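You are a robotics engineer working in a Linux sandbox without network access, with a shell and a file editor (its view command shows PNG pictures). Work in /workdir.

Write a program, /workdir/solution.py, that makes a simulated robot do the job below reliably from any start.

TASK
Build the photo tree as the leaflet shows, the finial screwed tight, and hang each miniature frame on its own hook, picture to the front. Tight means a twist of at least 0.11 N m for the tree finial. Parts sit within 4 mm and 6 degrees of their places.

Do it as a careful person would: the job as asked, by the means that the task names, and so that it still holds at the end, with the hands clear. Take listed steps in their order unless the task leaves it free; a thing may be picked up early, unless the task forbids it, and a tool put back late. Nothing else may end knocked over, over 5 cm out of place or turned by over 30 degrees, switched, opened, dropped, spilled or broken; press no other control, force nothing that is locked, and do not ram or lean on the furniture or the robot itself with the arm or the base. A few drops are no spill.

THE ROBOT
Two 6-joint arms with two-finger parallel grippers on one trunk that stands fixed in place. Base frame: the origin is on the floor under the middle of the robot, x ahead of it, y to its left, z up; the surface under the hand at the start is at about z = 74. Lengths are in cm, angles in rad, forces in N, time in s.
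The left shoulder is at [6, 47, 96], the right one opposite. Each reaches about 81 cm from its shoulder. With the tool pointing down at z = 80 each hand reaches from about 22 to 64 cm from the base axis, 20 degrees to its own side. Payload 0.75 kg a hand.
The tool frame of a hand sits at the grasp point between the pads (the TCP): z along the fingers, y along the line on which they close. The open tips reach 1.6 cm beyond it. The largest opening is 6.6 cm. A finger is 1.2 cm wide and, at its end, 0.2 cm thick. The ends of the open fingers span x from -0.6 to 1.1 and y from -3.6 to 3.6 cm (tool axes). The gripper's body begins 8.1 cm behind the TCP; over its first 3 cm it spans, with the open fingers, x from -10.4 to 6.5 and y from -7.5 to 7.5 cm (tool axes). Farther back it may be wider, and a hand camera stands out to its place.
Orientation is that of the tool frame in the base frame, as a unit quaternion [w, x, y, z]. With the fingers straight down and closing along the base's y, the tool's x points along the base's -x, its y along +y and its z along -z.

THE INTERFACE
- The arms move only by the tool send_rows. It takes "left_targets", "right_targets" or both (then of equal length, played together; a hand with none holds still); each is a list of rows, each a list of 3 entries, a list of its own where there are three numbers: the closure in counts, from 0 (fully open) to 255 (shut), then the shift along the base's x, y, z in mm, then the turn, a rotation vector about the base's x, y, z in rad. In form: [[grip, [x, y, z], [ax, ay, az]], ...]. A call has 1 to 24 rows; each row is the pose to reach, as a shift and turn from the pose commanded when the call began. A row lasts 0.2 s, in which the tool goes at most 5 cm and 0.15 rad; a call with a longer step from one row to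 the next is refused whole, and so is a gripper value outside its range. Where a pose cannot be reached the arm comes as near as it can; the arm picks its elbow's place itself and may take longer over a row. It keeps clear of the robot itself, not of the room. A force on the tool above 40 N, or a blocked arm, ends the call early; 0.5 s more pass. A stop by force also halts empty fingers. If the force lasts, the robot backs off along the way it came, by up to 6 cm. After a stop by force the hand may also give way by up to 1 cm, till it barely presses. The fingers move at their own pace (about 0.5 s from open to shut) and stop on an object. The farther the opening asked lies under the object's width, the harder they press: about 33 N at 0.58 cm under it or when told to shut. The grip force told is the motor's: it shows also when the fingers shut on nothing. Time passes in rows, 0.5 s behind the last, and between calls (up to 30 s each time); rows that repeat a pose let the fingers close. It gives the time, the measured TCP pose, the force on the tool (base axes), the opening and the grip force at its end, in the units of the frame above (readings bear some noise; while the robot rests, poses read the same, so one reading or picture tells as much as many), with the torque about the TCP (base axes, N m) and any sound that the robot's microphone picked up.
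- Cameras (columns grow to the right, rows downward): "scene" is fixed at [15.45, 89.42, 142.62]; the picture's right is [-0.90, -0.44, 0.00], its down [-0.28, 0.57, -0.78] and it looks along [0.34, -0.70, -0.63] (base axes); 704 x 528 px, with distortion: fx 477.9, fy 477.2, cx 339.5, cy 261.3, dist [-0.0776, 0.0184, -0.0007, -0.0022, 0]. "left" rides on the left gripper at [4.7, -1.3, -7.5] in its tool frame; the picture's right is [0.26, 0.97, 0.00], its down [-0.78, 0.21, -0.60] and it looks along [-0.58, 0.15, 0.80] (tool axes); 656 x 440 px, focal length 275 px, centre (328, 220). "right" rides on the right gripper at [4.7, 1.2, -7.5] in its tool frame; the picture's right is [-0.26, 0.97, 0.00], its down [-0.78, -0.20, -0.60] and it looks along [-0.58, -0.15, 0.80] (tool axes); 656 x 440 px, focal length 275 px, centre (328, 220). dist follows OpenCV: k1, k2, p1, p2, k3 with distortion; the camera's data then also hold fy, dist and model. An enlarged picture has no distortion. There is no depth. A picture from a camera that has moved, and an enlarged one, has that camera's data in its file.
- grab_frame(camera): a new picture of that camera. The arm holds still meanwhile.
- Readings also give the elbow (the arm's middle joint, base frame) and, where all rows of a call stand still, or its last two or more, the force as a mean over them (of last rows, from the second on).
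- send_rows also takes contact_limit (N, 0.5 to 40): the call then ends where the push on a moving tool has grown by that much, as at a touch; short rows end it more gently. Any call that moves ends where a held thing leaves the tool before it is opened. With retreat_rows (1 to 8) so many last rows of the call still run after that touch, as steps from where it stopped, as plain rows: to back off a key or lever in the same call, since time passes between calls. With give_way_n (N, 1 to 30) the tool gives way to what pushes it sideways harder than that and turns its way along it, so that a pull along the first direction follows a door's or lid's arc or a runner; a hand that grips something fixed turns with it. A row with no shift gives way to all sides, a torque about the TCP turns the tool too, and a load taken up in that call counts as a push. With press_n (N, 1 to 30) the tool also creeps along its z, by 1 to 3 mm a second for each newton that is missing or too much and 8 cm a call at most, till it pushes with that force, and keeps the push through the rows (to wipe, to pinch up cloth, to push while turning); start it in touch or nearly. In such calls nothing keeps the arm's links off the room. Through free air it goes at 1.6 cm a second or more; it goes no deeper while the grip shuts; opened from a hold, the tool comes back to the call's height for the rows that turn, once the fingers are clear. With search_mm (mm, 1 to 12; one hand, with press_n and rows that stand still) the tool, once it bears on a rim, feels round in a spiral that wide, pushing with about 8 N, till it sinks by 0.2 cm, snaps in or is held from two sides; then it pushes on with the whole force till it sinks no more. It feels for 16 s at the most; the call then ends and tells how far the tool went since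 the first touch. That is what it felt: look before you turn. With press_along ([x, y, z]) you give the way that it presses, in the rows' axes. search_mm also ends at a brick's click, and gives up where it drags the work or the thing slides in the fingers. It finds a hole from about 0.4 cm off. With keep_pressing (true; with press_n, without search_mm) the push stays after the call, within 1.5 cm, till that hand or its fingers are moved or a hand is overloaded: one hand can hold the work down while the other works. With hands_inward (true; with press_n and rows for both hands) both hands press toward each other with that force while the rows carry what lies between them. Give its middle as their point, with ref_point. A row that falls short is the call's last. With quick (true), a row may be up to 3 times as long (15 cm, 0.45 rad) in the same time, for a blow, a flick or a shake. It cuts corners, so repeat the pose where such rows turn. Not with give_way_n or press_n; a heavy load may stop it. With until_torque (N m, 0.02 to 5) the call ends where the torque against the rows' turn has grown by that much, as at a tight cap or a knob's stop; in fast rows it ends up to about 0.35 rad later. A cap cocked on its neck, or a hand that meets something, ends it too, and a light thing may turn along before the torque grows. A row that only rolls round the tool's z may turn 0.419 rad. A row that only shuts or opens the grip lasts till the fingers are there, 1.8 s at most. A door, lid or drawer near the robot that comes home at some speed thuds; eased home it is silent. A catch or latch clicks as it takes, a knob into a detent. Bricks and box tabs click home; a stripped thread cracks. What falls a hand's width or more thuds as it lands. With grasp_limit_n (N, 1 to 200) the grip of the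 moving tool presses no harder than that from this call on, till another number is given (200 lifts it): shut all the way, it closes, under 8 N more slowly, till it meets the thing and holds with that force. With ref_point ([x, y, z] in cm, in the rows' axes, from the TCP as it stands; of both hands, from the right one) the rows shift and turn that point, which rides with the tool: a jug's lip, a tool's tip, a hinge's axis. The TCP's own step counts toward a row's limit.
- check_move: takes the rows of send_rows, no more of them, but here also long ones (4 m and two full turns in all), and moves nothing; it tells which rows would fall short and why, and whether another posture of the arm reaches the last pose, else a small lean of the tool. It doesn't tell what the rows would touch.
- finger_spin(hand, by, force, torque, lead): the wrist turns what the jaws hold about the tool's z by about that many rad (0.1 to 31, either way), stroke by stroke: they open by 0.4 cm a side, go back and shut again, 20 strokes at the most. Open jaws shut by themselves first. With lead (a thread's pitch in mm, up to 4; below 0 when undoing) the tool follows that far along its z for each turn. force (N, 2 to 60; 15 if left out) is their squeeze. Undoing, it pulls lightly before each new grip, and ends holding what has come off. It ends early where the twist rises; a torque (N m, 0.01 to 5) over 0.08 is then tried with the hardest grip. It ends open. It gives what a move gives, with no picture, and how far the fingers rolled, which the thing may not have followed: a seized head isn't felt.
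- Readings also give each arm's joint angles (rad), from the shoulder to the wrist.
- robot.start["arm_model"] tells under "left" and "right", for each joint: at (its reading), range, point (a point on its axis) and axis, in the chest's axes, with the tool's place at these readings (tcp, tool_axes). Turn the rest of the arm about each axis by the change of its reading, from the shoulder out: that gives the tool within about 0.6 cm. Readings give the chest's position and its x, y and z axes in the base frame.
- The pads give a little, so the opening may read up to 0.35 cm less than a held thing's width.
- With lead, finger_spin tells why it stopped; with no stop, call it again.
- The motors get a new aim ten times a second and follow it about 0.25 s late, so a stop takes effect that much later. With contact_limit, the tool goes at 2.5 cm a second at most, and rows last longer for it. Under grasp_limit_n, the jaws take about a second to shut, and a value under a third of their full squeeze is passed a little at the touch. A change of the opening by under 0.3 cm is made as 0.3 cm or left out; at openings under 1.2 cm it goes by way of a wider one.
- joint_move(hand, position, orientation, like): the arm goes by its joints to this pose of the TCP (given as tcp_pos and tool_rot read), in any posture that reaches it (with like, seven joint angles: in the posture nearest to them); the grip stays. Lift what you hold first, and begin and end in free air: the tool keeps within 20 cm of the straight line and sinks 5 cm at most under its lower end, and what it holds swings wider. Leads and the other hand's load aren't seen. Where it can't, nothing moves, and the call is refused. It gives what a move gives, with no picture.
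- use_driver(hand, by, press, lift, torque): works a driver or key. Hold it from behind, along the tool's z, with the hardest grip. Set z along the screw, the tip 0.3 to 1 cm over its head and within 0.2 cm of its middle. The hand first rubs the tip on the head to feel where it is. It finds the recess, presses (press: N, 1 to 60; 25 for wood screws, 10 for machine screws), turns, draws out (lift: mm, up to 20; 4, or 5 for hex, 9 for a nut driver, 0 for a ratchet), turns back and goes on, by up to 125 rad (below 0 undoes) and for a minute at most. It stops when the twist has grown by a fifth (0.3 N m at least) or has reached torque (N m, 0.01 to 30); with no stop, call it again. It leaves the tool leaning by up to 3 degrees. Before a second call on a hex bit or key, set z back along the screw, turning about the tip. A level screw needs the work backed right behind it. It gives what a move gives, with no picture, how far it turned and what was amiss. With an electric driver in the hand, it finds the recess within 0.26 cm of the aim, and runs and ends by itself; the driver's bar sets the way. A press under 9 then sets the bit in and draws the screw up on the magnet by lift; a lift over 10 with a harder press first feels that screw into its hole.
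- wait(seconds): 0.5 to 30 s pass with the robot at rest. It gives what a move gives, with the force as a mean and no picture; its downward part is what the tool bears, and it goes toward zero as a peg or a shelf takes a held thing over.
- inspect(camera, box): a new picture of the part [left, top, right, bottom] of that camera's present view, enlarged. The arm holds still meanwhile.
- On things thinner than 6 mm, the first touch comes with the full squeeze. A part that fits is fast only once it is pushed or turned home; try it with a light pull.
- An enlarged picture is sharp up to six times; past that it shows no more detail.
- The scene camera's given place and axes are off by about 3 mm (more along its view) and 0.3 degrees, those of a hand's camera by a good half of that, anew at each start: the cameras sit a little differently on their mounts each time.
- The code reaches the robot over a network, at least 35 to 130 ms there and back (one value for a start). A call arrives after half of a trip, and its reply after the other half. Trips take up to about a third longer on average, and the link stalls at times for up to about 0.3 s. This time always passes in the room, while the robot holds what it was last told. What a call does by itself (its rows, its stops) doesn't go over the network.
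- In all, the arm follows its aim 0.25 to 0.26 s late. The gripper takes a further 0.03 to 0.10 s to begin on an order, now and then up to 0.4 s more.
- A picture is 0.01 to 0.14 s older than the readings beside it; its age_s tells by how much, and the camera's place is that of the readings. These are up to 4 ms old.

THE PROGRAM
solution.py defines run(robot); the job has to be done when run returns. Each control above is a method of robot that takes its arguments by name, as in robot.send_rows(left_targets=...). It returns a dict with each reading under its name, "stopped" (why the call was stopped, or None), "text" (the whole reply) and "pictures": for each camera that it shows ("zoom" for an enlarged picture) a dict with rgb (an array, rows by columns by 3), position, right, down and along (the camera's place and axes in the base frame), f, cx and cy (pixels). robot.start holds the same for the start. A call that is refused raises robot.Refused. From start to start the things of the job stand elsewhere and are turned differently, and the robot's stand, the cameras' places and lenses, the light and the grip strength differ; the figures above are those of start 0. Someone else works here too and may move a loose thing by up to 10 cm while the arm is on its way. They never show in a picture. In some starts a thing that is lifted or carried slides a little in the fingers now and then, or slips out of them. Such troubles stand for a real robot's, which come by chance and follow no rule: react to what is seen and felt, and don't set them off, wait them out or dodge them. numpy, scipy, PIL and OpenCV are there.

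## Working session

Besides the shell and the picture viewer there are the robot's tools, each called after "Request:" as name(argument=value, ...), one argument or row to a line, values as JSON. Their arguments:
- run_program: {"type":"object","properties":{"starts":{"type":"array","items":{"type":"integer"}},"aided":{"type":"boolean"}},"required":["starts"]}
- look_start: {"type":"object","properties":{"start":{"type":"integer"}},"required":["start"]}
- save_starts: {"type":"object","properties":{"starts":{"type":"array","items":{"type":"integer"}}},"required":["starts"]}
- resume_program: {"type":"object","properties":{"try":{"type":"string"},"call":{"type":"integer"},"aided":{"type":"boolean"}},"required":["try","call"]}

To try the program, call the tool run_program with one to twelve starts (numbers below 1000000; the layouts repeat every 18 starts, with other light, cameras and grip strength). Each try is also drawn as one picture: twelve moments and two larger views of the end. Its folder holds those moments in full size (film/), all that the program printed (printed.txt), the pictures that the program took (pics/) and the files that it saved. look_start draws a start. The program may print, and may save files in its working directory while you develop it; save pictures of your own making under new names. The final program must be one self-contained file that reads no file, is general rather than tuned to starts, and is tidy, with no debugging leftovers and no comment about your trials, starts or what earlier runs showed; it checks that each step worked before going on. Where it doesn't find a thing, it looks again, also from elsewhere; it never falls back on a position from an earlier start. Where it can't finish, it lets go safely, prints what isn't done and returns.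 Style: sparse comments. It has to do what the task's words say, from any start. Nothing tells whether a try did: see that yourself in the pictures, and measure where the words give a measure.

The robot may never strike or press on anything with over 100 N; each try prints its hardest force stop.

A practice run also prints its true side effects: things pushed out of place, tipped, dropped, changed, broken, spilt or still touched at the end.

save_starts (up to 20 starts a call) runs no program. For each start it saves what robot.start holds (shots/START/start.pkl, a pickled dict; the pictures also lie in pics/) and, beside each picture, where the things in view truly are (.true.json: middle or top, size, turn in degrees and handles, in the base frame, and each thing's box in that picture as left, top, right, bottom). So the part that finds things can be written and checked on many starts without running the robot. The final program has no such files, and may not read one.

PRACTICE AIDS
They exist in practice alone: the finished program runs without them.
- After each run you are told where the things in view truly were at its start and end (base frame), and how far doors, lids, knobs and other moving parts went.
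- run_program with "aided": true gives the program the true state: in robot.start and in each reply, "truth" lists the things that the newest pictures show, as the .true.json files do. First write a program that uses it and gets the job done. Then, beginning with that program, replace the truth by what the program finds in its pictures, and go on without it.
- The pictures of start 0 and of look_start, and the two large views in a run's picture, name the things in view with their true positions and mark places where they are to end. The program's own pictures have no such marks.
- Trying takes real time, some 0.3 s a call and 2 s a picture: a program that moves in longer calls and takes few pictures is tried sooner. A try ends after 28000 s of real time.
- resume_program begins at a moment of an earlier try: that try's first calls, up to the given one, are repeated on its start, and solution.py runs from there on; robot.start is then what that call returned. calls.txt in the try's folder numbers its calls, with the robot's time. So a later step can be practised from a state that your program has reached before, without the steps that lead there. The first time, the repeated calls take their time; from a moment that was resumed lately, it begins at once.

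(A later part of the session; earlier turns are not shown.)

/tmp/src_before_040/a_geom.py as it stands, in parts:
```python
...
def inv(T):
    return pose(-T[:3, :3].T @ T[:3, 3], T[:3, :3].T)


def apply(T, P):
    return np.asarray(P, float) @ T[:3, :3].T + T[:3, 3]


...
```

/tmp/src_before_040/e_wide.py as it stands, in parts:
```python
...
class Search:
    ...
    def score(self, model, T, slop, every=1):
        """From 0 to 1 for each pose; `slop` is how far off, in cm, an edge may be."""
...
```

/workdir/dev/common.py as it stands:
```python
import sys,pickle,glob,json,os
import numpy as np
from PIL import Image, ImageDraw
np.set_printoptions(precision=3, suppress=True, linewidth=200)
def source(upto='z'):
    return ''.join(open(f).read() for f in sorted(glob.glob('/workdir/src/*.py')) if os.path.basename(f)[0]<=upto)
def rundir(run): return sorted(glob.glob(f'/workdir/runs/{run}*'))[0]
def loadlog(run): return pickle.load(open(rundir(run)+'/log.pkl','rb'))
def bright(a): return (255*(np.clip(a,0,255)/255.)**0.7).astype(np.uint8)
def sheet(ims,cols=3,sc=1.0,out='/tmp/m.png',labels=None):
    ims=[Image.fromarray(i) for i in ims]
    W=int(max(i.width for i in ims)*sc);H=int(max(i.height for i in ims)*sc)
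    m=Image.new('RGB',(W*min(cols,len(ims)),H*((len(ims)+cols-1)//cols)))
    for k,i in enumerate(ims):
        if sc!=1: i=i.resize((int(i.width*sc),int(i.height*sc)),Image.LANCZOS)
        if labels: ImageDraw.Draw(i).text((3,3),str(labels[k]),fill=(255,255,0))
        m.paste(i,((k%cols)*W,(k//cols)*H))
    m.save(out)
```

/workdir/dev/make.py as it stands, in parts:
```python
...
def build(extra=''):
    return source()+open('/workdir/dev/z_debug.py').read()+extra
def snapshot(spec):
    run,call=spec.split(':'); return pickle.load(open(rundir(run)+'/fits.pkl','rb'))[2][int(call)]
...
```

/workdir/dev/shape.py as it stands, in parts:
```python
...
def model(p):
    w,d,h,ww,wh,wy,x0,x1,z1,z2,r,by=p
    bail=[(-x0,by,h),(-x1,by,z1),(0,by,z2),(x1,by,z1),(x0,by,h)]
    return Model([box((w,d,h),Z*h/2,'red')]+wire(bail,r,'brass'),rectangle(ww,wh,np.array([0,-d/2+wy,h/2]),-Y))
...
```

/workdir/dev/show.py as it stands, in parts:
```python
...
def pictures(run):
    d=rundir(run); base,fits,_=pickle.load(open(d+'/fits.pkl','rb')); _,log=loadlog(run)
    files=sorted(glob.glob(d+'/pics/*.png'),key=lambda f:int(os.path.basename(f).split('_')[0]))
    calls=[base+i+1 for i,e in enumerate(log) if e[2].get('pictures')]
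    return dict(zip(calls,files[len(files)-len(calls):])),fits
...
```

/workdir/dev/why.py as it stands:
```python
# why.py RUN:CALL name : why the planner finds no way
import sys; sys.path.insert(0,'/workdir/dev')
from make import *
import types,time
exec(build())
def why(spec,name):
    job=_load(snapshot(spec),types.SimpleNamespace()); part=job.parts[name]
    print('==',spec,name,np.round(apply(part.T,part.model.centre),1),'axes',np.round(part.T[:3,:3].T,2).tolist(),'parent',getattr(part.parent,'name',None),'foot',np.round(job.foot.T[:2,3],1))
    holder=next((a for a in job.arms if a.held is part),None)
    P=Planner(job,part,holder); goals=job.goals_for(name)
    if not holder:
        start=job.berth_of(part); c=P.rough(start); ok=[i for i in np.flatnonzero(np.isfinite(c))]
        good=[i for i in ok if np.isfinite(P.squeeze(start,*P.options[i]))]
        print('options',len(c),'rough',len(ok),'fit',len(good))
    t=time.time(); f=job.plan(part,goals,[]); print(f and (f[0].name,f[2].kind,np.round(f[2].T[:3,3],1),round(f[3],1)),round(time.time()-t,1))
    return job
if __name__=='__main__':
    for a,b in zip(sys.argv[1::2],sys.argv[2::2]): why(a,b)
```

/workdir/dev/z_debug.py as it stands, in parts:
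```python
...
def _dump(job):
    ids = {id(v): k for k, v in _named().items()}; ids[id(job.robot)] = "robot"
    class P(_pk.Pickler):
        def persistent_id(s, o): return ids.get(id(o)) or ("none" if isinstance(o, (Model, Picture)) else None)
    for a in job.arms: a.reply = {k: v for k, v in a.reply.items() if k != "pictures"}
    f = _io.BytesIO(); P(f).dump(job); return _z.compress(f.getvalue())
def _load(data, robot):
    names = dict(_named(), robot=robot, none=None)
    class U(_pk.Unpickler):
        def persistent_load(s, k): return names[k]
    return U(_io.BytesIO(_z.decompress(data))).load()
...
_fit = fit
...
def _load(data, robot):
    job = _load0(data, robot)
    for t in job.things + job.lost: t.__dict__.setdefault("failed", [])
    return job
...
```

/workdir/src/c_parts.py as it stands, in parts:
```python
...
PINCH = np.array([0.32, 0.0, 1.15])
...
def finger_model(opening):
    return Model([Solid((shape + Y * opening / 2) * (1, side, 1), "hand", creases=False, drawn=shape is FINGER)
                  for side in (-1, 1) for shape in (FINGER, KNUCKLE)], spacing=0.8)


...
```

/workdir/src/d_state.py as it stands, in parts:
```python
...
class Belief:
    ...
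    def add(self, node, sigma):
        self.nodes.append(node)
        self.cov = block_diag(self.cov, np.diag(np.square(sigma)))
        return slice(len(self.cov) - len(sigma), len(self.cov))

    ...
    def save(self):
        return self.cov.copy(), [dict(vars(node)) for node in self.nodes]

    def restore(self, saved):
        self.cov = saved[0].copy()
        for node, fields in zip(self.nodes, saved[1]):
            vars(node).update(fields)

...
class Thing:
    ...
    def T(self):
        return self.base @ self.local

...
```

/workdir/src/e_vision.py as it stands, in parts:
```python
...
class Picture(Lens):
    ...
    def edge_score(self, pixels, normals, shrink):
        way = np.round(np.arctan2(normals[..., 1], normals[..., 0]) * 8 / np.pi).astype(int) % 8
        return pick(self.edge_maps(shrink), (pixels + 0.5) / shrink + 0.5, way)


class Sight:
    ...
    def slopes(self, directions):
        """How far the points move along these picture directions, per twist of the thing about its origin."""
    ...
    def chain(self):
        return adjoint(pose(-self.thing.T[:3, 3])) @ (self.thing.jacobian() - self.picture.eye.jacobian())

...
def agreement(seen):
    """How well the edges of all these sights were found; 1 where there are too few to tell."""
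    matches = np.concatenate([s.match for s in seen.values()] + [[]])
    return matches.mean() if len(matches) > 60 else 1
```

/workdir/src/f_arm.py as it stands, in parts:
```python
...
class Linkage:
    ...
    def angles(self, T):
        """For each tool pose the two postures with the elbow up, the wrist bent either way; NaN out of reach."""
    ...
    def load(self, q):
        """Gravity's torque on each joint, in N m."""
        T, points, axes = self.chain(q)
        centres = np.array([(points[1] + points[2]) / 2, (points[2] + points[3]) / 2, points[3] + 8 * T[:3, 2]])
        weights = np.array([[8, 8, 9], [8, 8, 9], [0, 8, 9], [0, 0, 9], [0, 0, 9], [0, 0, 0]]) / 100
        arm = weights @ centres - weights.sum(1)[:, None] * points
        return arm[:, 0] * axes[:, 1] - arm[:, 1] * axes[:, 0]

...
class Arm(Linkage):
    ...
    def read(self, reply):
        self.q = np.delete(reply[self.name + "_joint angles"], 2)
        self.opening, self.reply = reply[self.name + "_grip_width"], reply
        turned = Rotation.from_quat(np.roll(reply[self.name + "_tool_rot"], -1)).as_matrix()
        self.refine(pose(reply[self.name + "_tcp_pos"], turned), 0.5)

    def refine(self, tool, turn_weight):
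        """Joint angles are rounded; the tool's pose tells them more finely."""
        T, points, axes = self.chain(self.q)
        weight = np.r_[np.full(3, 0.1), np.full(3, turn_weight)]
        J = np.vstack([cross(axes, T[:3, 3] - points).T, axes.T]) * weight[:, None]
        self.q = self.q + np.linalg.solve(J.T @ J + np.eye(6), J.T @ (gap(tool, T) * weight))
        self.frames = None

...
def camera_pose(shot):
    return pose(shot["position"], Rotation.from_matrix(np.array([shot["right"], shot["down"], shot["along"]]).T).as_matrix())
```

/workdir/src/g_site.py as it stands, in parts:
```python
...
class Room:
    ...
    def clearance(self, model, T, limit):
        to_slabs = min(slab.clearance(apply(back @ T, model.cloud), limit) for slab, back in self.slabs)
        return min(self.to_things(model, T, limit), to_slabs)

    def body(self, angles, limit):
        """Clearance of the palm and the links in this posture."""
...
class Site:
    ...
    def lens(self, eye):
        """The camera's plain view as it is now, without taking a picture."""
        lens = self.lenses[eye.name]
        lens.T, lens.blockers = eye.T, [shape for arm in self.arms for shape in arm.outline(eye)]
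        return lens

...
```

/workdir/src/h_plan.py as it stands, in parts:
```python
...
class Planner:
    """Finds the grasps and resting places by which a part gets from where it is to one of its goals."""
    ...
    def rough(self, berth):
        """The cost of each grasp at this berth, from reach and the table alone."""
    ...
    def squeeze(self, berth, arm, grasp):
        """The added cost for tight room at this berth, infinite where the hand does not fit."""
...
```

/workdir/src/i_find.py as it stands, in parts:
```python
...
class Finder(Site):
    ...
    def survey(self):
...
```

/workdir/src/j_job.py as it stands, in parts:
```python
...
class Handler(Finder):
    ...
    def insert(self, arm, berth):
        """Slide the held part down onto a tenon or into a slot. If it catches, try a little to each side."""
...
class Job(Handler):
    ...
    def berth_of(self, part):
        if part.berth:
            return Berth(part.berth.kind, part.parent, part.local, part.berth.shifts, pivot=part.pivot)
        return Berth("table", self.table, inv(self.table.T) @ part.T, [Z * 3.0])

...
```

View /tmp/m.png

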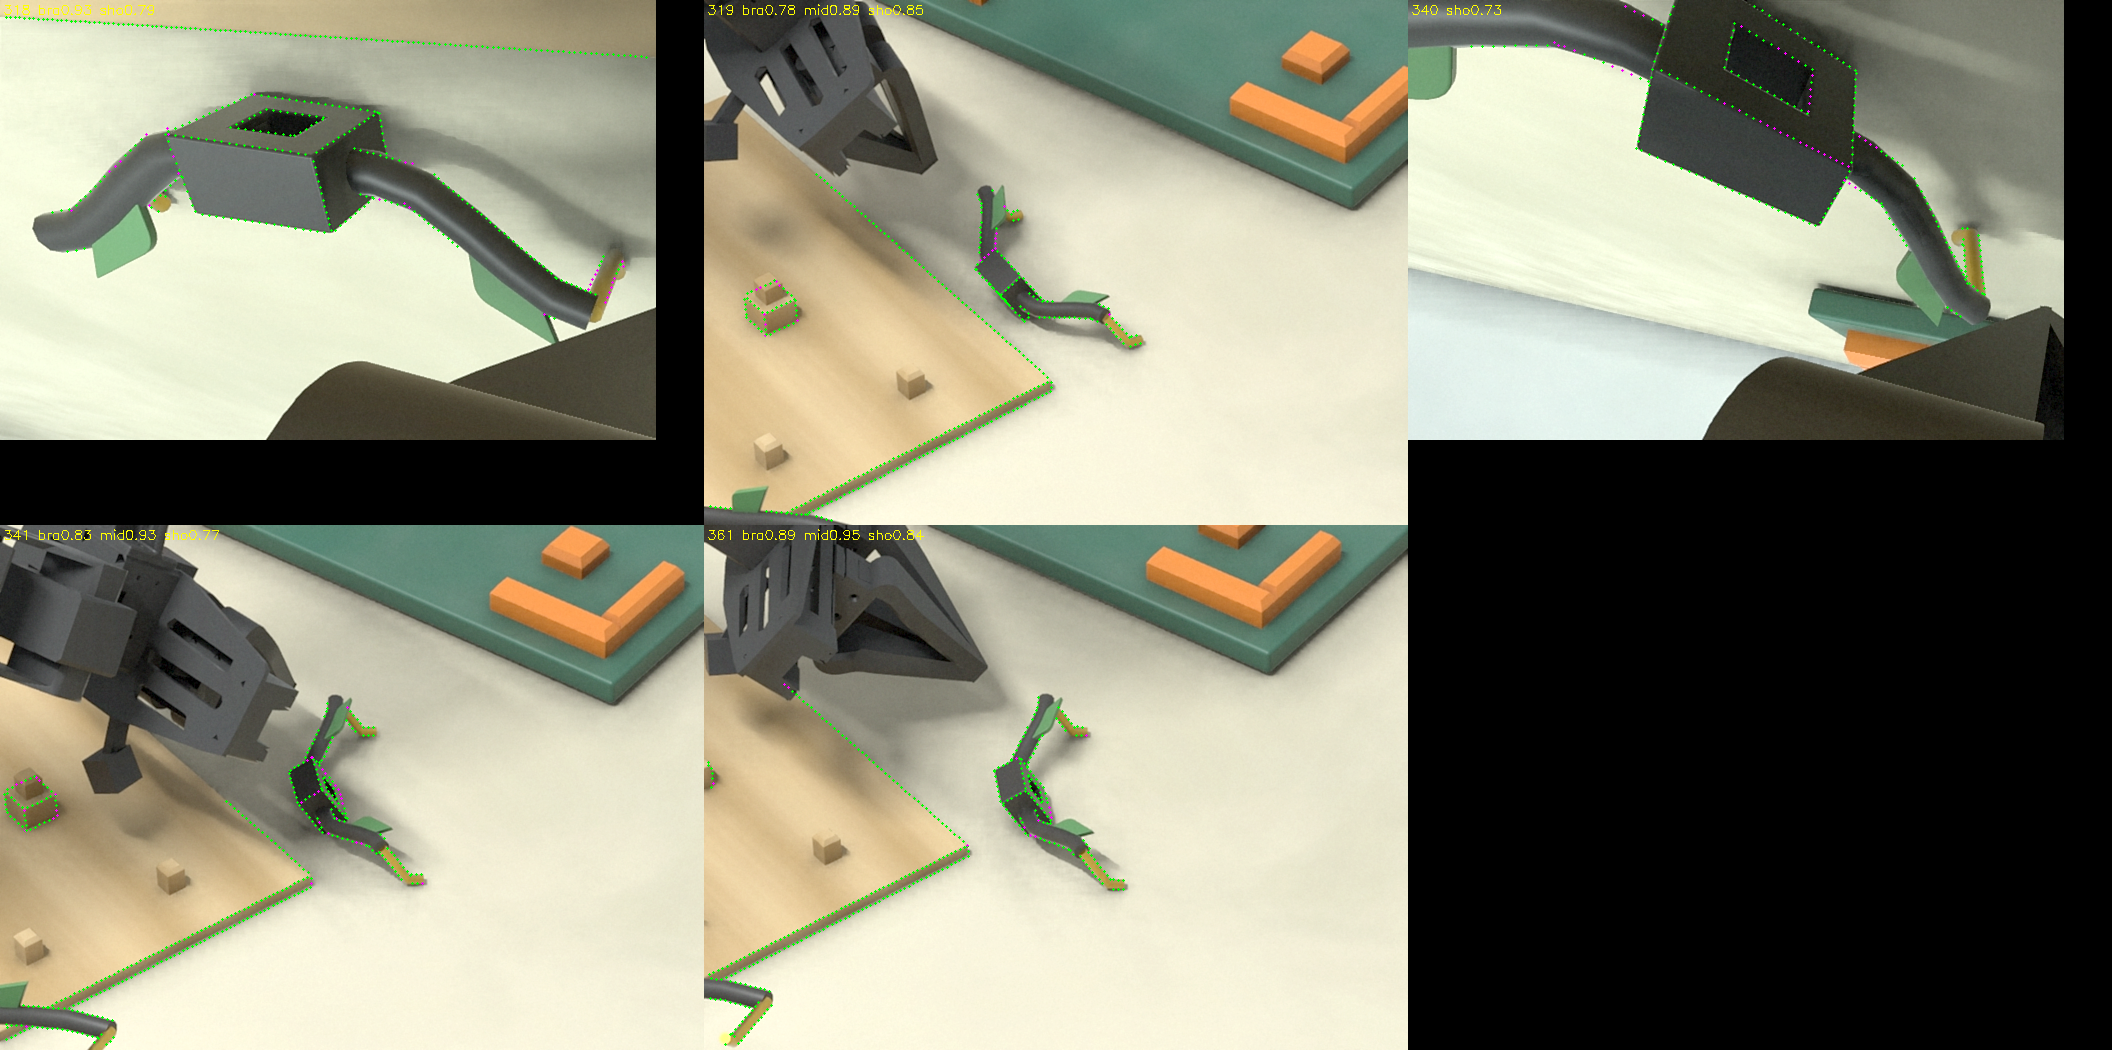

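```bash
cd /workdir && cat > /tmp/t3.py <<'E'
exec(open("/workdir/dev/why.py").read().split("def why")[0])
job=_load(snapshot('043_start49:314'),types.SimpleNamespace())
part=job.parts['short']; P=Planner(job,part); start=job.berth_of(part)
print(np.round(part.T,2))
cs=P.rough(start)
for i,(arm,g) in enumerate(P.options):
    if np.isfinite(cs[i]):
        tool=start.T@g.T; room=P.rooms[arm]; wide=finger_model(round(g.wide,1))
        own=[round(m.clearance(apply(inv(g.T),part.model.cloud),1),2) for m in (wide,finger_model(round(g.width,1)))]
        if own[0]>-0.1: print(g.width,np.round(apply(g.T,PINCH),1),np.round(tool[:3,1:3].T.ravel(),2),'%.1f %.1f'%(cs[i],P.squeeze(start,arm,g)),own,'tips %.2f body %.1f'%(room.clearance(wide,tool,0.6),room.body(arm.angles(tool)[0],3)))
for s in range(18):
    out=[]
    for k in (s,s+18):
        for f in glob.glob(f'/workdir/shots/{k}/pics/*scene.true.json'):
            out+=[(np.round(t['centre'][:2]).tolist(),t['yaw'],t['tilt']) for t in json.load(open(f))['things'] if t['name']=='short branch']
    print(s,out)
E
python3 /tmp/t3.py | cut -c1-150
```

```text
[[ 0.17 -0.49  0.86 66.71]
 [ 0.98  0.08 -0.15 21.63]
 [ 0.    0.87  0.49 74.96]
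 [ 0.    0.    0.    1.  ]]
1.2 [ 0.  -0.1  0.9] [-0.86  0.15 -0.49  0.49 -0.08 -0.87] 3.7 1.1 [np.float64(0.36), np.float64(-0.21)] tips 0.24 body 3.0
1.2 [ 0.  -0.   0.9] [-0.86  0.15 -0.49  0.51  0.12 -0.85] 4.8 1.1 [np.float64(0.31), np.float64(-0.21)] tips 0.24 body 3.0
1.2 [ 0.  -0.6  0.6] [-0.86  0.15 -0.49  0.37 -0.48 -0.8 ] 2.8 inf [np.float64(0.61), np.float64(0.01)] tips -0.43 body 1.8
1.2 [ 0.  -0.1  0.9] [-0.86  0.15 -0.49  0.44 -0.29 -0.85] 3.6 1.1 [np.float64(0.32), np.float64(-0.2)] tips 0.24 body 2.9
1.2 [ 0.  -0.1  0.9] [ 0.86 -0.15  0.49  0.49 -0.08 -0.87] 3.7 1.1 [np.float64(0.36), np.float64(-0.2)] tips 0.24 body 3.0
1.2 [ 0.  -0.1  0.9] [ 0.86 -0.15  0.49  0.51  0.12 -0.85] 4.8 1.1 [np.float64(0.33), np.float64(-0.22)] tips 0.24 body 3.0
1.2 [ 0.  -0.6  0.6] [ 0.86 -0.15  0.49  0.29 -0.65 -0.7 ] 3.6 inf [np.float64(0.58), np.float64(0.0)] tips -0.48 body 1.2
1.2 [ 0.  -0.6  0.6] [ 0.86 -0.15  0.49  0.37 -0.48 -0.8 ] 2.8 inf [np.float64(0.61), np.float64(0.01)] tips -0.45 body 1.8
1.2 [ 0.  -0.   0.9] [ 0.86 -0.15  0.49  0.44 -0.29 -0.85] 3.6 1.1 [np.float64(0.32), np.float64(-0.2)] tips 0.24 body 2.9
1.2 [0.  0.6 0.6] [-0.86  0.15 -0.49  0.49 -0.08 -0.87] 2.3 0.0 [np.float64(0.59), np.float64(0.0)] tips 0.60 body 3.0
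1.2 [0.  0.6 0.6] [-0.86  0.15 -0.49  0.51  0.12 -0.85] 3.0 0.0 [np.float64(0.59), np.float64(0.0)] tips 0.60 body 3.0
1.2 [0.  0.6 0.6] [-0.86  0.15 -0.49  0.29 -0.65 -0.7 ] 3.1 0.8 [np.float64(0.6), np.float64(0.02)] tips 0.58 body 1.1
1.2 [0.  0.6 0.6] [-0.86  0.15 -0.49  0.37 -0.48 -0.8 ] 2.4 0.0 [np.float64(0.61), np.float64(0.01)] tips 0.60 body 2.6
1.2 [0.  0.6 0.6] [-0.86  0.15 -0.49  0.44 -0.29 -0.85] 2.1 0.0 [np.float64(0.6), np.float64(0.01)] tips 0.60 body 3.0
1.2 [0.  0.6 0.6] [ 0.86 -0.15  0.49  0.49 -0.08 -0.87] 2.3 0.0 [np.float64(0.59), np.float64(0.0)] tips 0.60 body 3.0
1.2 [0.  0.6 0.6] [ 0.86 -0.15  0.49  0.51  0.12 -0.85] 3.1 0.0 [np.float64(0.6), np.float64(0.0)] tips 0.60 body 3.0
1.2 [0.  0.6 0.6] [ 0.86 -0.15  0.49  0.29 -0.65 -0.7 ] 3.1 0.1 [np.float64(0.6), np.float64(0.02)] tips 0.56 body 2.0
1.2 [0.  0.6 0.6] [ 0.86 -0.15  0.49  0.37 -0.48 -0.8 ] 2.4 0.0 [np.float64(0.61), np.float64(0.01)] tips 0.59 body 2.8
1.2 [0.  0.6 0.6] [ 0.86 -0.15  0.49  0.44 -0.29 -0.85] 2.1 0.0 [np.float64(0.6), np.float64(0.01)] tips 0.60 body 3.0
0 [([71.0, 34.0], 53.0, 0), ([71.0, 34.0], 53.0, 0)]
1 [([50.0, 19.0], -167.0, 0), ([50.0, 19.0], -167.0, 0)]
2 [([55.0, 6.0], -174.0, 0), ([55.0, 6.0], -174.0, 0)]
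3 [([62.0, 39.0], -20.0, 0), ([62.0, 39.0], -20.0, 0)]
4 [([48.0, 24.0], -6.0, 0), ([48.0, 24.0], -6.0, 0)]
5 [([65.0, 16.0], 45.0, 0), ([65.0, 16.0], 45.0, 0)]
6 [([69.0, 12.0], 97.0, 0), ([69.0, 12.0], 97.0, 0)]
7 [([61.0, 33.0], 174.0, 0), ([61.0, 33.0], 174.0, 0)]
8 [([62.0, 24.0], 39.0, 0), ([62.0, 24.0], 39.0, 0)]
9 [([54.0, 27.0], -11.0, 0), ([54.0, 27.0], -11.0, 0)]
10 [([57.0, 22.0], 169.0, 0), ([57.0, 22.0], 169.0, 0)]
11 [([61.0, 20.0], -78.0, 0), ([61.0, 20.0], -78.0, 0)]
12 [([71.0, 28.0], -64.0, 0), ([71.0, 28.0], -64.0, 0)]
13 [([68.0, 21.0], 80.0, 61), ([68.0, 21.0], 80.0, 61)]
14 [([64.0, 23.0], -11.0, 0), ([64.0, 23.0], -11.0, 0)]
15 [([68.0, 18.0], -17.0, 0), ([68.0, 18.0], -17.0, 0)]
16 [([59.0, 35.0], 89.0, 7), ([59.0, 35.0], 89.0, 7)]
17 [([50.0, 29.0], 167.0, 113), ([50.0, 29.0], 167.0, 113)]
```

```bash
cd /workdir && cat src/e_vision.py | sed -n 60,191p; C=2 python3 dev/show.py 043_start66 14 16 19 21
```

```text
        """Edge strength by direction, eight of them, on a shrunk and softened picture."""
        image = cv2.resize(self.image, None, fx=1 / shrink, fy=1 / shrink, interpolation=cv2.INTER_AREA)
        gx, gy = (cv2.Sobel(image, cv2.CV_32F, *d) / 8 for d in ((1, 0), (0, 1)))
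        maps = []
        for angle in np.arange(8) * np.pi / 8:
            c, s = np.cos(angle), np.sin(angle)
            g = np.maximum(norm(gx * c + gy * s) - 2 * norm(gy * c - gx * s), 0).astype(np.float32)
            g = cv2.dilate(g * g / (g * g + 16), np.ones((3, 3)))
            maps.append(np.pad(cv2.GaussianBlur(g, (0, 0), 1.2), 1))
        return np.array(maps)

    def edge_score(self, pixels, normals, shrink):
        way = np.round(np.arctan2(normals[..., 1], normals[..., 0]) * 8 / np.pi).astype(int) % 8
        return pick(self.edge_maps(shrink), (pixels + 0.5) / shrink + 0.5, way)


class Sight:
    """Points along the edges of one thing that a picture should show."""

    def __init__(self, picture, thing, things, step=5):
        self.picture, self.thing, T = picture, thing, thing.T
        P, along, _ = thing.model.edges_from(apply(inv(T), picture.T[:3, 3]), step / picture.f)
        seen = picture.shows(apply(T, P), things)
        self.P = P[seen]
        self.u, depth = picture.project(apply(T, self.P))
        self.blur = max(0.022 * picture.f / np.median(depth), 1.0) if seen.any() else 1.0
        self.tangent = unit(picture.project(apply(T, self.P + 0.01 * along[seen]))[0] - self.u)
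        self.normal = self.tangent[:, ::-1] * (1, -1)
        self.match = np.zeros(len(self.P))

    def slopes(self, directions):
        """How far the points move along these picture directions, per twist of the thing about its origin."""
        picture, T = self.picture, self.thing.T
        W = apply(T, self.P)
        u, z = picture.project(W)
        g = np.c_[directions * picture.f, -((u - picture.middle) * directions).sum(1)] / z[:, None]
        g = g @ picture.T[:3, :3].T
        return np.c_[g, cross(W - T[:3, 3], g)]

    def chain(self):
        return adjoint(pose(-self.thing.T[:3, 3])) @ (self.thing.jacobian() - self.picture.eye.jacobian())

    def probe(self, reach):
        """Candidate edges on the normal through each point."""
        reach = int(max(reach, 2.5 * self.blur)) + 1
        steps = np.arange(-reach - 2, reach + 3)
        profile = 0
        for slide in (-2, 0, 2):
            at = ((self.u + slide * self.tangent)[:, None] + steps[:, None] * self.normal[:, None]).astype(np.float32)
            profile += cv2.remap(self.picture.image, at, None, cv2.INTER_LINEAR, borderMode=cv2.BORDER_REPLICATE) / 3
        g = norm(profile[:, 2:] - profile[:, :-2]) / 2
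        before, here, after = g[:, :-2], g[:, 1:-1], g[:, 2:]
        self.strength = np.where((here >= before) & (here > after) & (here > 1.2), here ** 2 / (here ** 2 + 9), 0)
        self.offset = steps[2:-2] + np.clip((before - after) / np.minimum(2 * (before + after) - 4 * here, -1e-6), -.5, .5)

    def evidence(self, width):
        """Information on the thing's twist, capped by what the model's own errors allow."""
        u, width = self.picture.project(apply(self.thing.T, self.P))[0], max(width, self.blur)
        miss = self.offset - ((u - self.u) * self.normal).sum(1)[:, None]
        weight = self.strength * np.exp(-0.5 * (miss / width) ** 2)
        best = np.arange(len(u)), weight.argmax(1)
        self.match, J = weight[best], self.slopes(self.normal)
        weighted = J.T * self.match / (2 * width ** 2)
        A, g = weighted @ J, weighted @ miss[best]
        centre = apply(self.thing.T, self.P.mean(0))
        ray = centre - self.picture.T[:3, 3]
        move = adjoint(pose(centre - self.thing.T[:3, 3]))
        floor = move @ block_diag(np.eye(3) * 0.01 ** 2 + np.outer(ray, ray) * 0.005 ** 2, np.eye(3) * 0.003 ** 2) @ move.T
        cap = np.linalg.inv(np.eye(6) + A @ floor)
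        return cap @ A, cap @ g


def sights_of(picture, targets, things, step=5):
    picture.T = picture.eye.T
    return [s for s in (Sight(picture, t, things, step) for t in targets) if len(s.P) >= 6]


def lock_on(picture, sights, root):
    """Coarse alignment: the draw from the present doubt that lays the most model edges on picture edges."""
    motion = np.concatenate([np.stack([s.slopes(np.tile(d, (len(s.P), 1))) for d in np.eye(2)], 1) @ (s.chain() @ root)
                             for s in sights])
    some = RANDOM.permutation(len(motion))[:400]
    motion, u, normal = motion[some], *(np.vstack([getattr(s, a) for s in sights])[some] for a in ("u", "normal"))
    _, size, modes = np.linalg.svd(motion.reshape(2 * len(some), -1) / np.sqrt(len(some)), full_matrices=False)
    n = min(int((size > 1.5).sum()), 8)
    if not n:
        return np.zeros(len(root)), 3 * size[0] + 2
    flat = (motion @ modes[:n].T).reshape(-1, n).T
    shrink = int(np.clip(size[0] / 7, 1, 5))
    draws = RANDOM.normal(size=(4000, n)) * 1.2
    draws[0] = 0
    for jitter in (5, 3.5, 2.5, 1.5, 1, 0):
        score = picture.edge_score(u + (draws @ flat).reshape(len(draws), -1, 2), normal, shrink).mean(1)
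        best = draws[np.argsort(0.003 * (draws ** 2).sum(1) - score)[:30]]
        noise = RANDOM.normal(size=(800, n)) * np.minimum(jitter * shrink / size[:n], 0.8)
        draws = np.vstack([best, best[RANDOM.integers(30, size=800)] + noise])
    return best[0] @ modes[:n], 4.0 * shrink + 2


def fit(belief, picture, targets, things, least=0.3):
    """Update the belief from one picture. Returns how well each target's edges were found, from 0 to 1."""
    sights = sights_of(picture, targets, things)
    if not sights:
        return {}
    root = belief.root()
    y, reach = lock_on(picture, sights, root)
    belief.nudge(root @ y)
    for reach in (reach, max(reach / 2, 4), 4, 3):
        sights = sights_of(picture, targets, things)
        for s in sights:
            s.probe(reach)
        chains = [s.chain() @ root for s in sights]
        for width in reach * np.array([0.5, 0.35, 0.25]):
            H, pull = np.eye(len(y)), -y
            for s, chain in zip(sights, chains):
                A, g = s.evidence(width)
                if s.match.mean() > least or reach > 3:
                    H += chain.T @ A @ chain
                    pull = pull + chain.T @ g
            d = np.linalg.solve(H, pull)
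            belief.nudge(root @ d)
            picture.T, y = picture.eye.T, y + d
    belief.cov = root @ np.linalg.solve(H, root.T)
    return {s.thing: s for s in sights}


def agreement(seen):
    """How well the edges of all these sights were found; 1 where there are too few to tell."""
    matches = np.concatenate([s.match for s in seen.values()] + [[]])
    return matches.mean() if len(matches) > 60 else 1
```

View /tmp/m.png

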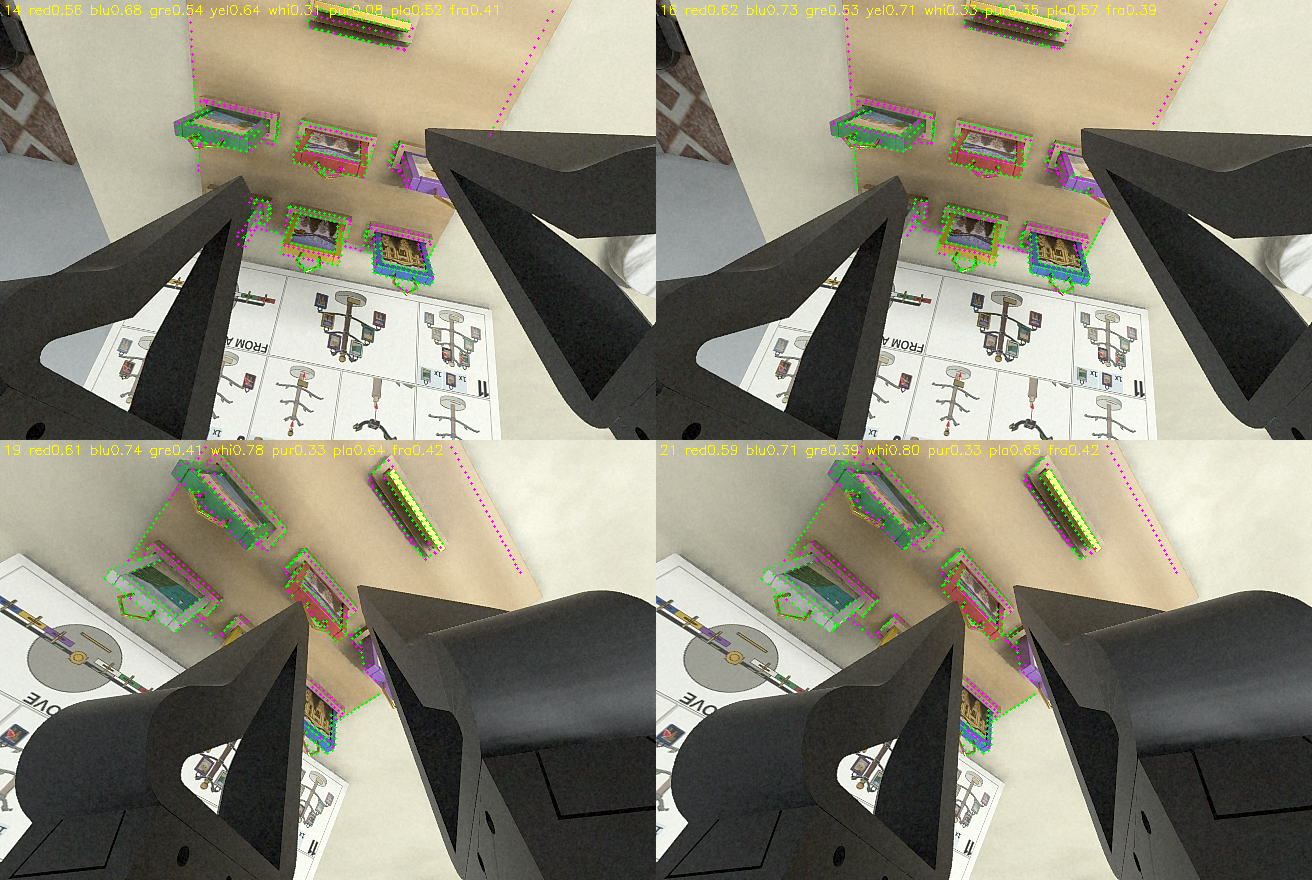

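```bash
cd /workdir && cat dev/replay.py; cat src/d_state.py | sed -n 1,45p
```

```text
# replay.py RUN SNAP END : feed the logged readings and pictures to the filter, from a snapshot on
import sys,types; sys.path.insert(0,'/workdir/dev')
from make import *
from show import pictures
exec(build())
def shot_of(log,files,base,c):
    (name,s),=log[c-base-1][2]['pictures'].items() if len(log[c-base-1][2]['pictures'])==1 else [(None,None)]
    s=dict(s); s['rgb']=np.array(Image.open(files[c]).convert('RGB')); return s
def overlay(pic,S,text):
    im=np.ascontiguousarray((255*(pic.rgb/max(np.percentile(pic.rgb,99.5),60)).clip(0,1)**0.7).astype(np.uint8))
    for t,s in S.items():
        for v,k in zip(np.round(pic.project(apply(t.T,s.P))[0]).astype(int),s.match): cv2.circle(im,(int(v[0]),int(v[1])),1,(0,255,0) if k>0.4 else (255,0,255),-1)
    cv2.putText(im,text,(3,14),0,0.45,(255,255,0),1); return im
def replay(run,a,b,hook=lambda job,c:0):
    job=_load(snapshot(f'{run}:{a}'),types.SimpleNamespace()); files,fits=pictures(run); _,log=loadlog(run)
    base=pickle.load(open(rundir(run)+'/fits.pkl','rb'))[0]; ims={}; moved=True
    for c in range(a+1,b+1):
        name,k,r=log[c-base-1]; hook(job,c)
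        if name in('send_rows','joint_move'):
            arm=job.left if 'left_targets' in k or k.get('hand')=='left' else job.right
            q=arm.q; arm.read(r); arm.shaken(norm((arm.q-q)*LEVER)); moved=True
        elif c in files:
            eye={'scene':job.scene,'left':job.left.camera,'right':job.right.camera}[k['camera']]
            for arm in job.arms:
                if arm.held and moved: arm.held.loosen(SLIDE,PINCH)
            moved=False; s=shot_of(log,files,base,c); lens=job.lens(eye)
            if eye.parent: eye.parent.refine(camera_pose(s)@inv(eye.parent.mount),4)
            pic=Picture(s,eye,lens.blockers); S=fit(job.belief,pic,job.things,job.things)
            held=[arm.held for arm in job.arms if arm.held]
            print(c,eye.name,{t.name[:4]:round(float(x.match.mean()),2) for t,x in S.items()},[np.round(np.r_[t.local[:3,3],rotvec(t.local)/DEG],2) for t in held])
            ims[c]=overlay(pic,S,str(c))
    return job,ims
if __name__=='__main__':
    job,ims=replay(sys.argv[1],int(sys.argv[2]),int(sys.argv[3])); sheet(list(ims.values())[-9:],cols=3,sc=0.75)
# ---------------------------------------------------------------- what is known, and how well

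class Belief:
    """One Kalman filter over the poses of all things and the hidden errors of arms and cameras."""

    def __init__(self):
        self.nodes, self.cov = [], np.zeros((0, 0))

    def add(self, node, sigma):
        self.nodes.append(node)
        self.cov = block_diag(self.cov, np.diag(np.square(sigma)))
        return slice(len(self.cov) - len(sigma), len(self.cov))

    def root(self):
        power, axes = np.linalg.eigh(self.cov)
        return axes * np.sqrt(np.maximum(power, 0))

    def nudge(self, d):
        for node in self.nodes:
            node.nudge(d[node.at])

    def save(self):
        return self.cov.copy(), [dict(vars(node)) for node in self.nodes]

    def restore(self, saved):
        self.cov = saved[0].copy()
        for node, fields in zip(self.nodes, saved[1]):
            vars(node).update(fields)

    def fade(self, at, keep, sigma):
        self.cov[at] *= keep
        self.cov[:, at] *= keep
        self.cov[at, at] += np.diag(np.square(sigma))


def spread(across, up, lean, spin):
    return np.array([across, across, up, lean * DEG, lean * DEG, spin * DEG])


class Thing:
    """A part or a camera. Its pose is kept relative to what carries it; from a pivot of the carrier it hangs plumb."""

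    def __init__(self, belief, name, model, parent, local, sigma):
        self.belief, self.name, self.model, self.parent, self.local = belief, name, model, parent, local
        self.at, self.pivot, self.white = belief.add(self, sigma), None, None
```

```bash
cd /workdir && grep -n "RANDOM =" src/*.py && cat > dev/lock.py <<'E'
# saves the state before the first hand picture of each calibration
import sys,types; sys.path.insert(0,'/workdir/dev')
from make import *
from show import pictures
exec(build())
class Done(BaseException): pass
class Tape:
    class Refused(Exception): pass
    def __init__(s,run):
        s.start,s.log=loadlog(run); s.files=pictures(run)[0]; s.i=0
    def __getattr__(s,name):
        def call(**k):
            n,_,r=s.log[s.i]; s.i+=1; assert n==name,(s.i,n,name)
            r=dict(r)
            if s.i in s.files and name in('inspect','grab_frame'): r['pictures']={a:dict(b,rgb=np.array(Image.open(s.files[s.i]).convert('RGB'))) for a,b in r['pictures'].items()}
            return r
        return call
out=[]
for run in sys.argv[1:]:
    RANDOM=np.random.default_rng(0); tape=Tape(run); seen=set()
    class J(Job):
        def look(s,eye,*a):
            if eye.parent and eye.name not in seen:
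                seen.add(eye.name); r=tape.log[tape.i][2]['pictures'][eye.name]
                out.append((run,eye.name,_dump(s),dict(r,rgb=np.array(Image.open(tape.files[tape.i+1]).convert('RGB')))))
                if len(seen)==2: raise Done
            return Job.look(s,eye,*a)
        def __reduce_ex__(s,p): return (object.__new__,(Job,),s.__dict__)
    try: J(tape).survey()
    except Done: print(run,'ok',tape.i)
    except AssertionError as e: print(run,e)
pickle.dump(out,open('/tmp/locks.pkl','wb'))
E
timeout 580 python3 dev/lock.py 043_start{43,46,49,51,52,53,57,66,68} 2>&1 | tail -12
```

```text
src/a_geom.py:19:RANDOM = np.random.default_rng(0)
043_start43 ok 26
043_start46 ok 26
043_start49 ok 26
043_start51 ok 26
043_start52 ok 26
043_start53 ok 26
043_start57 ok 26
043_start66 ok 26
043_start68 ok 26
```

```bash
cd /workdir && cat > /tmp/t4.py <<'E'
import sys,types,time; sys.path.insert(0,'/workdir/dev')
from make import *
exec(build())
for run,name,data,shot in pickle.load(open('/tmp/locks.pkl','rb')):
    job=_load(data,types.SimpleNamespace()); arm=getattr(job,name); eye=arm.camera; lens=job.lens(eye)
    arm.refine(camera_pose(shot)@inv(arm.mount),4); pic=Picture(shot,eye,lens.blockers); before=job.belief.save(); res=[]; t=time.time(); best=0
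    for k in range(8):
        job.belief.restore(before)
        a=agreement(_fit(job.belief,pic,job.things,job.things)); res.append(a)
        if a>best: best,err=a,np.round(arm.error[:6]*1000)
    print(run[4:],name,np.round(res,2),err,'%.1fs'%((time.time()-t)/8))
E
python3 /tmp/t4.py
```

```text
start43 right [0.8  0.8  0.8  0.8  0.73 0.8  0.8  0.8 ] [  9.   7. -11. -25.  22.  -4.] 0.2s
start43 left [0.73 0.73 0.73 0.73 0.73 0.73 0.73 0.73] [-11.  -8.   6.  -6. -31.  19.] 0.1s
start46 right [0.52 0.52 0.51 0.75 0.74 0.74 0.53 0.74] [-42.  -2.  -4.  93. -20. -15.] 0.2s
start46 left [0.74 0.74 0.74 0.74 0.74 0.74 0.74 0.74] [-37.  22. -31.  69.  19.  -3.] 0.1s
start49 right [0.54 0.81 0.54 0.54 0.54 0.54 0.81 0.54] [  4. -12.  13.  26. -34. -14.] 0.2s
start49 left [0.76 0.76 0.76 0.77 0.76 0.77 0.77 0.76] [-19. -18.  18.  20. -15.  19.] 0.1s
start51 right [0.78 0.78 0.78 0.78 0.78 0.78 0.78 0.78] [ -8.   1.  -1.  14.   7. -22.] 0.2s
start51 left [0.59 0.75 0.75 0.75 0.59 0.59 0.59 0.59] [ -4.   9.  -9. -15.  27.   7.] 0.1s
start52 right [0.77 0.77 0.77 0.77 0.77 0.77 0.77 0.77] [  6. -20.  32.  13. -25. -59.] 0.2s
start52 left [0.73 0.73 0.73 0.73 0.73 0.73 0.73 0.73] [ 13.  -9.   8.  -4.   6. -23.] 0.1s
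start53 right [0.78 0.54 0.78 0.78 0.78 0.78 0.78 0.78] [  6.  -4.  13.  18. -19. -30.] 0.2s
start53 left [0.72 0.72 0.72 0.71 0.72 0.71 0.72 0.71] [-10.  -7.   9.  27.  11. -15.] 0.1s
start57 right [0.52 0.51 0.51 0.52 0.51 0.51 0.51 0.51] [ 18.   5. -15. -25.  38. -52.] 0.2s
start57 left [0.73 0.73 0.74 0.73 0.74 0.73 0.73 0.73] [-3. -2.  5. 24. 11.  0.] 0.1s
start66 right [0.55 0.5  0.5  0.5  0.55 0.49 0.49 0.7 ] [  51.    1.   -1. -103.   -6.   -6.] 0.2s
start66 left [0.74 0.74 0.74 0.74 0.74 0.74 0.74 0.74] [-29. -26.  36.  52. -39. -28.] 0.1s
start68 right [0.75 0.75 0.75 0.75 0.75 0.75 0.75 0.75] [-19.  -2.   3.  60.   5.  18.] 0.2s
start68 left [0.75 0.76 0.75 0.75 0.76 0.75 0.76 0.75] [ -7. -10.  13.  19. -12. -25.] 0.1s
```

```bash
cd /workdir && cat > /tmp/t4.py <<'E'
import sys,types,time; sys.path.insert(0,'/workdir/dev')
from make import *
exec(build())
def lock2(picture, sights, root, N=4000, div=7, scale=1.2, keep=30, pen=0.003, dims=8):
    motion = np.concatenate([np.stack([s.slopes(np.tile(d, (len(s.P), 1))) for d in np.eye(2)], 1) @ (s.chain() @ root) for s in sights])
    some = RANDOM.permutation(len(motion))[:400]
    motion, u, normal = motion[some], *(np.vstack([getattr(s, a) for s in sights])[some] for a in ("u", "normal"))
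    _, size, modes = np.linalg.svd(motion.reshape(2 * len(some), -1) / np.sqrt(len(some)), full_matrices=False)
    n = min(int((size > 1.5).sum()), dims)
    if not n: return np.zeros(len(root)), 3 * size[0] + 2
    flat = (motion @ modes[:n].T).reshape(-1, n).T
    shrink = int(np.clip(size[0] / div, 1, 5))
    def rate(draws): return picture.edge_score(u + (draws @ flat).reshape(len(draws), -1, 2), normal, shrink).mean(1) - pen * (draws ** 2).sum(1)
    draws = RANDOM.normal(size=(N, n)) * scale; draws[0] = 0
    best = draws[np.argsort(-rate(draws))[:keep]]
    for jitter, left in ((5,1),(4,1),(3,0.6),(2.5,0.6),(2,0.6),(1.5,0.5),(1,0.5),(0.7,0)):
        m = 1200 // len(best)
        noise = RANDOM.normal(size=(len(best), m, n)) * np.minimum(jitter * shrink / size[:n], 0.8); noise[:,0]=0
        tried = best[:, None] + noise; score = rate(tried.reshape(-1, n)).reshape(len(best), m)
        best = tried[np.arange(len(best)), score.argmax(1)][np.argsort(-score.max(1))[:max(int(len(best)*left),1)]]
    lock2.info=(np.round(size[:n]),shrink,np.round(best[0],1))
    return best[0] @ modes[:n], 4.0 * shrink + 2
L=[l for l in pickle.load(open('/tmp/locks.pkl','rb')) if (l[0][-2:],l[1]) in (('46','right'),('49','right'),('51','left'),('57','right'),('66','right'),('53','right'))]
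for kw in (dict(),dict(keep=60),dict(keep=60,pen=0.001),dict(keep=60,div=12),dict(keep=60,div=12,pen=0.0015,scale=1.4)):
  lock_on=lambda *a: lock2(*a,**kw); print(kw)
  for run,name,data,shot in L:
    job=_load(data,types.SimpleNamespace()); arm=getattr(job,name); eye=arm.camera; lens=job.lens(eye)
    arm.refine(camera_pose(shot)@inv(arm.mount),4); pic=Picture(shot,eye,lens.blockers); before=job.belief.save(); res=[]; t=time.time(); best=0
    for k in range(8):
        job.belief.restore(before)
        a=agreement(_fit(job.belief,pic,job.things,job.things)); res.append(a)
        if a>best: best,err,info=a,np.round(arm.error[:6]*1000),lock2.info
    print(' ',run[9:],name,np.round(res,2),err,'%.1fs'%((time.time()-t)/8),info if not kw or run[-2:]=='57' else '')
E
python3 /tmp/t4.py
```

```text
{}
  46 right [0.74 0.74 0.52 0.74 0.74 0.74 0.74 0.74] [-42.  -2.  -4.  93. -20. -14.] 0.3s (array([30., 21.,  5.,  5.]), 4, array([-0.3, -0.6,  0. , -2.5]))
  49 right [0.54 0.81 0.54 0.81 0.54 0.54 0.81 0.54] [  5. -12.  13.  25. -34. -14.] 0.2s (array([31., 22.,  6.,  5.]), 4, array([-0.1, -0.6,  0. ,  0. ]))
  51 left [0.75 0.75 0.75 0.75 0.75 0.62 0.75 0.75] [ -4.   9. -10. -15.  27.   7.] 0.2s (array([32., 26.,  7.,  5.]), 4, array([-0.3,  0.4, -0.1, -0.1]))
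  53 right [0.78 0.78 0.78 0.53 0.78 0.78 0.78 0.78] [  6.  -4.  13.  18. -19. -30.] 0.2s (array([30., 20.,  5.,  5.]), 4, array([ 0.2, -0.7,  0.3, -0.1]))
  57 right [0.52 0.52 0.52 0.52 0.52 0.52 0.52 0.52] [ 19.   5. -15. -26.  39. -51.] 0.2s (array([30., 23.,  6.,  4.]), 4, array([-0. , -0.1,  0.1, -1.8]))
  66 right [0.55 0.5  0.51 0.49 0.7  0.49 0.49 0.53] [  51.    1.   -1. -103.   -6.   -6.] 0.3s (array([30., 25.,  7.,  4.]), 4, array([-0.2,  0.1, -0.1, -2.4]))
{'keep': 60}
  46 right [0.56 0.72 0.74 0.74 0.52 0.74 0.52 0.74] [-42.  -2.  -4.  93. -20. -14.] 0.2s 
  49 right [0.81 0.81 0.55 0.54 0.81 0.81 0.54 0.81] [  5. -12.  13.  25. -34. -14.] 0.2s 
  51 left [0.76 0.59 0.6  0.75 0.59 0.59 0.6  0.75] [ -4.   9. -10. -16.  27.   7.] 0.2s 
  53 right [0.6  0.78 0.78 0.78 0.78 0.78 0.78 0.78] [  6.  -4.  13.  18. -19. -30.] 0.3s 
  57 right [0.52 0.5  0.52 0.51 0.52 0.76 0.52 0.52] [ 38.  -1.   9. -70. -18. -23.] 0.2s (array([30., 23.,  7.,  5.]), 4, array([-0. , -0.1, -0.2, -1.9]))
  66 right [0.51 0.52 0.53 0.51 0.56 0.55 0.74 0.54] [  51.    2.   -1. -104.   -7.   -5.] 0.2s 
{'keep': 60, 'pen': 0.001}
  46 right [0.74 0.6  0.52 0.75 0.52 0.74 0.62 0.74] [-42.  -2.  -4.  93. -20. -14.] 0.2s 
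  49 right [0.81 0.54 0.81 0.81 0.81 0.81 0.54 0.61] [  4. -12.  13.  25. -34. -14.] 0.2s 
  51 left [0.75 0.75 0.59 0.58 0.59 0.59 0.59 0.75] [ -4.   9. -10. -16.  27.   7.] 0.2s 
  53 right [0.78 0.78 0.78 0.78 0.78 0.78 0.78 0.78] [  6.  -4.  13.  18. -19. -30.] 0.3s 
  57 right [0.75 0.51 0.52 0.52 0.52 0.52 0.52 0.52] [ 38.  -1.   9. -70. -18. -23.] 0.2s (array([30., 23.,  6.,  4.]), 4, array([-0.1, -0.1,  0. ,  2.4]))
  66 right [0.49 0.49 0.49 0.49 0.49 0.49 0.49 0.54] [ 44.  -0.  -6. -87.  11. -17.] 0.2s 
{'keep': 60, 'div': 12}
  46 right [0.74 0.74 0.64 0.74 0.54 0.74 0.52 0.74] [-42.  -2.  -4.  93. -20. -14.] 0.3s 
  49 right [0.81 0.81 0.81 0.81 0.81 0.81 0.81 0.81] [  4. -12.  13.  26. -34. -15.] 0.2s 
  51 left [0.75 0.75 0.75 0.75 0.75 0.75 0.75 0.75] [ -4.   9.  -9. -15.  27.   7.] 0.2s 
  53 right [0.78 0.78 0.78 0.78 0.78 0.78 0.78 0.78] [  6.  -4.  13.  18. -19. -30.] 0.3s 
  57 right [0.76 0.76 0.76 0.75 0.75 0.76 0.76 0.76] [ 38.  -1.   9. -70. -18. -23.] 0.2s (array([30., 23.,  6.,  4.]), 2, array([-0.1, -0. ,  0.1,  2.3]))
  66 right [0.55 0.74 0.74 0.74 0.49 0.74 0.62 0.74] [  51.    2.   -2. -104.   -7.   -5.] 0.3s 
{'keep': 60, 'div': 12, 'pen': 0.0015, 'scale': 1.4}
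  46 right [0.74 0.74 0.74 0.74 0.74 0.74 0.74 0.74] [-42.  -2.  -4.  93. -20. -14.] 0.3s 
  49 right [0.81 0.81 0.81 0.81 0.81 0.81 0.81 0.81] [  4. -12.  13.  26. -34. -15.] 0.3s 
  51 left [0.75 0.75 0.75 0.75 0.75 0.75 0.75 0.75] [ -4.   9. -10. -16.  27.   7.] 0.2s 
  53 right [0.78 0.78 0.78 0.78 0.78 0.78 0.78 0.78] [  6.  -4.  13.  18. -19. -30.] 0.3s 
  57 right [0.75 0.76 0.75 0.75 0.76 0.76 0.76 0.75] [ 38.  -1.   9. -71. -18. -23.] 0.3s (array([30., 23.,  6.,  4.]), 2, array([-0.1, -0.1,  0. ,  2.3]))
  66 right [0.74 0.74 0.74 0.63 0.74 0.74 0.72 0.57] [  51.    2.   -1. -104.   -7.   -5.] 0.3s 
```

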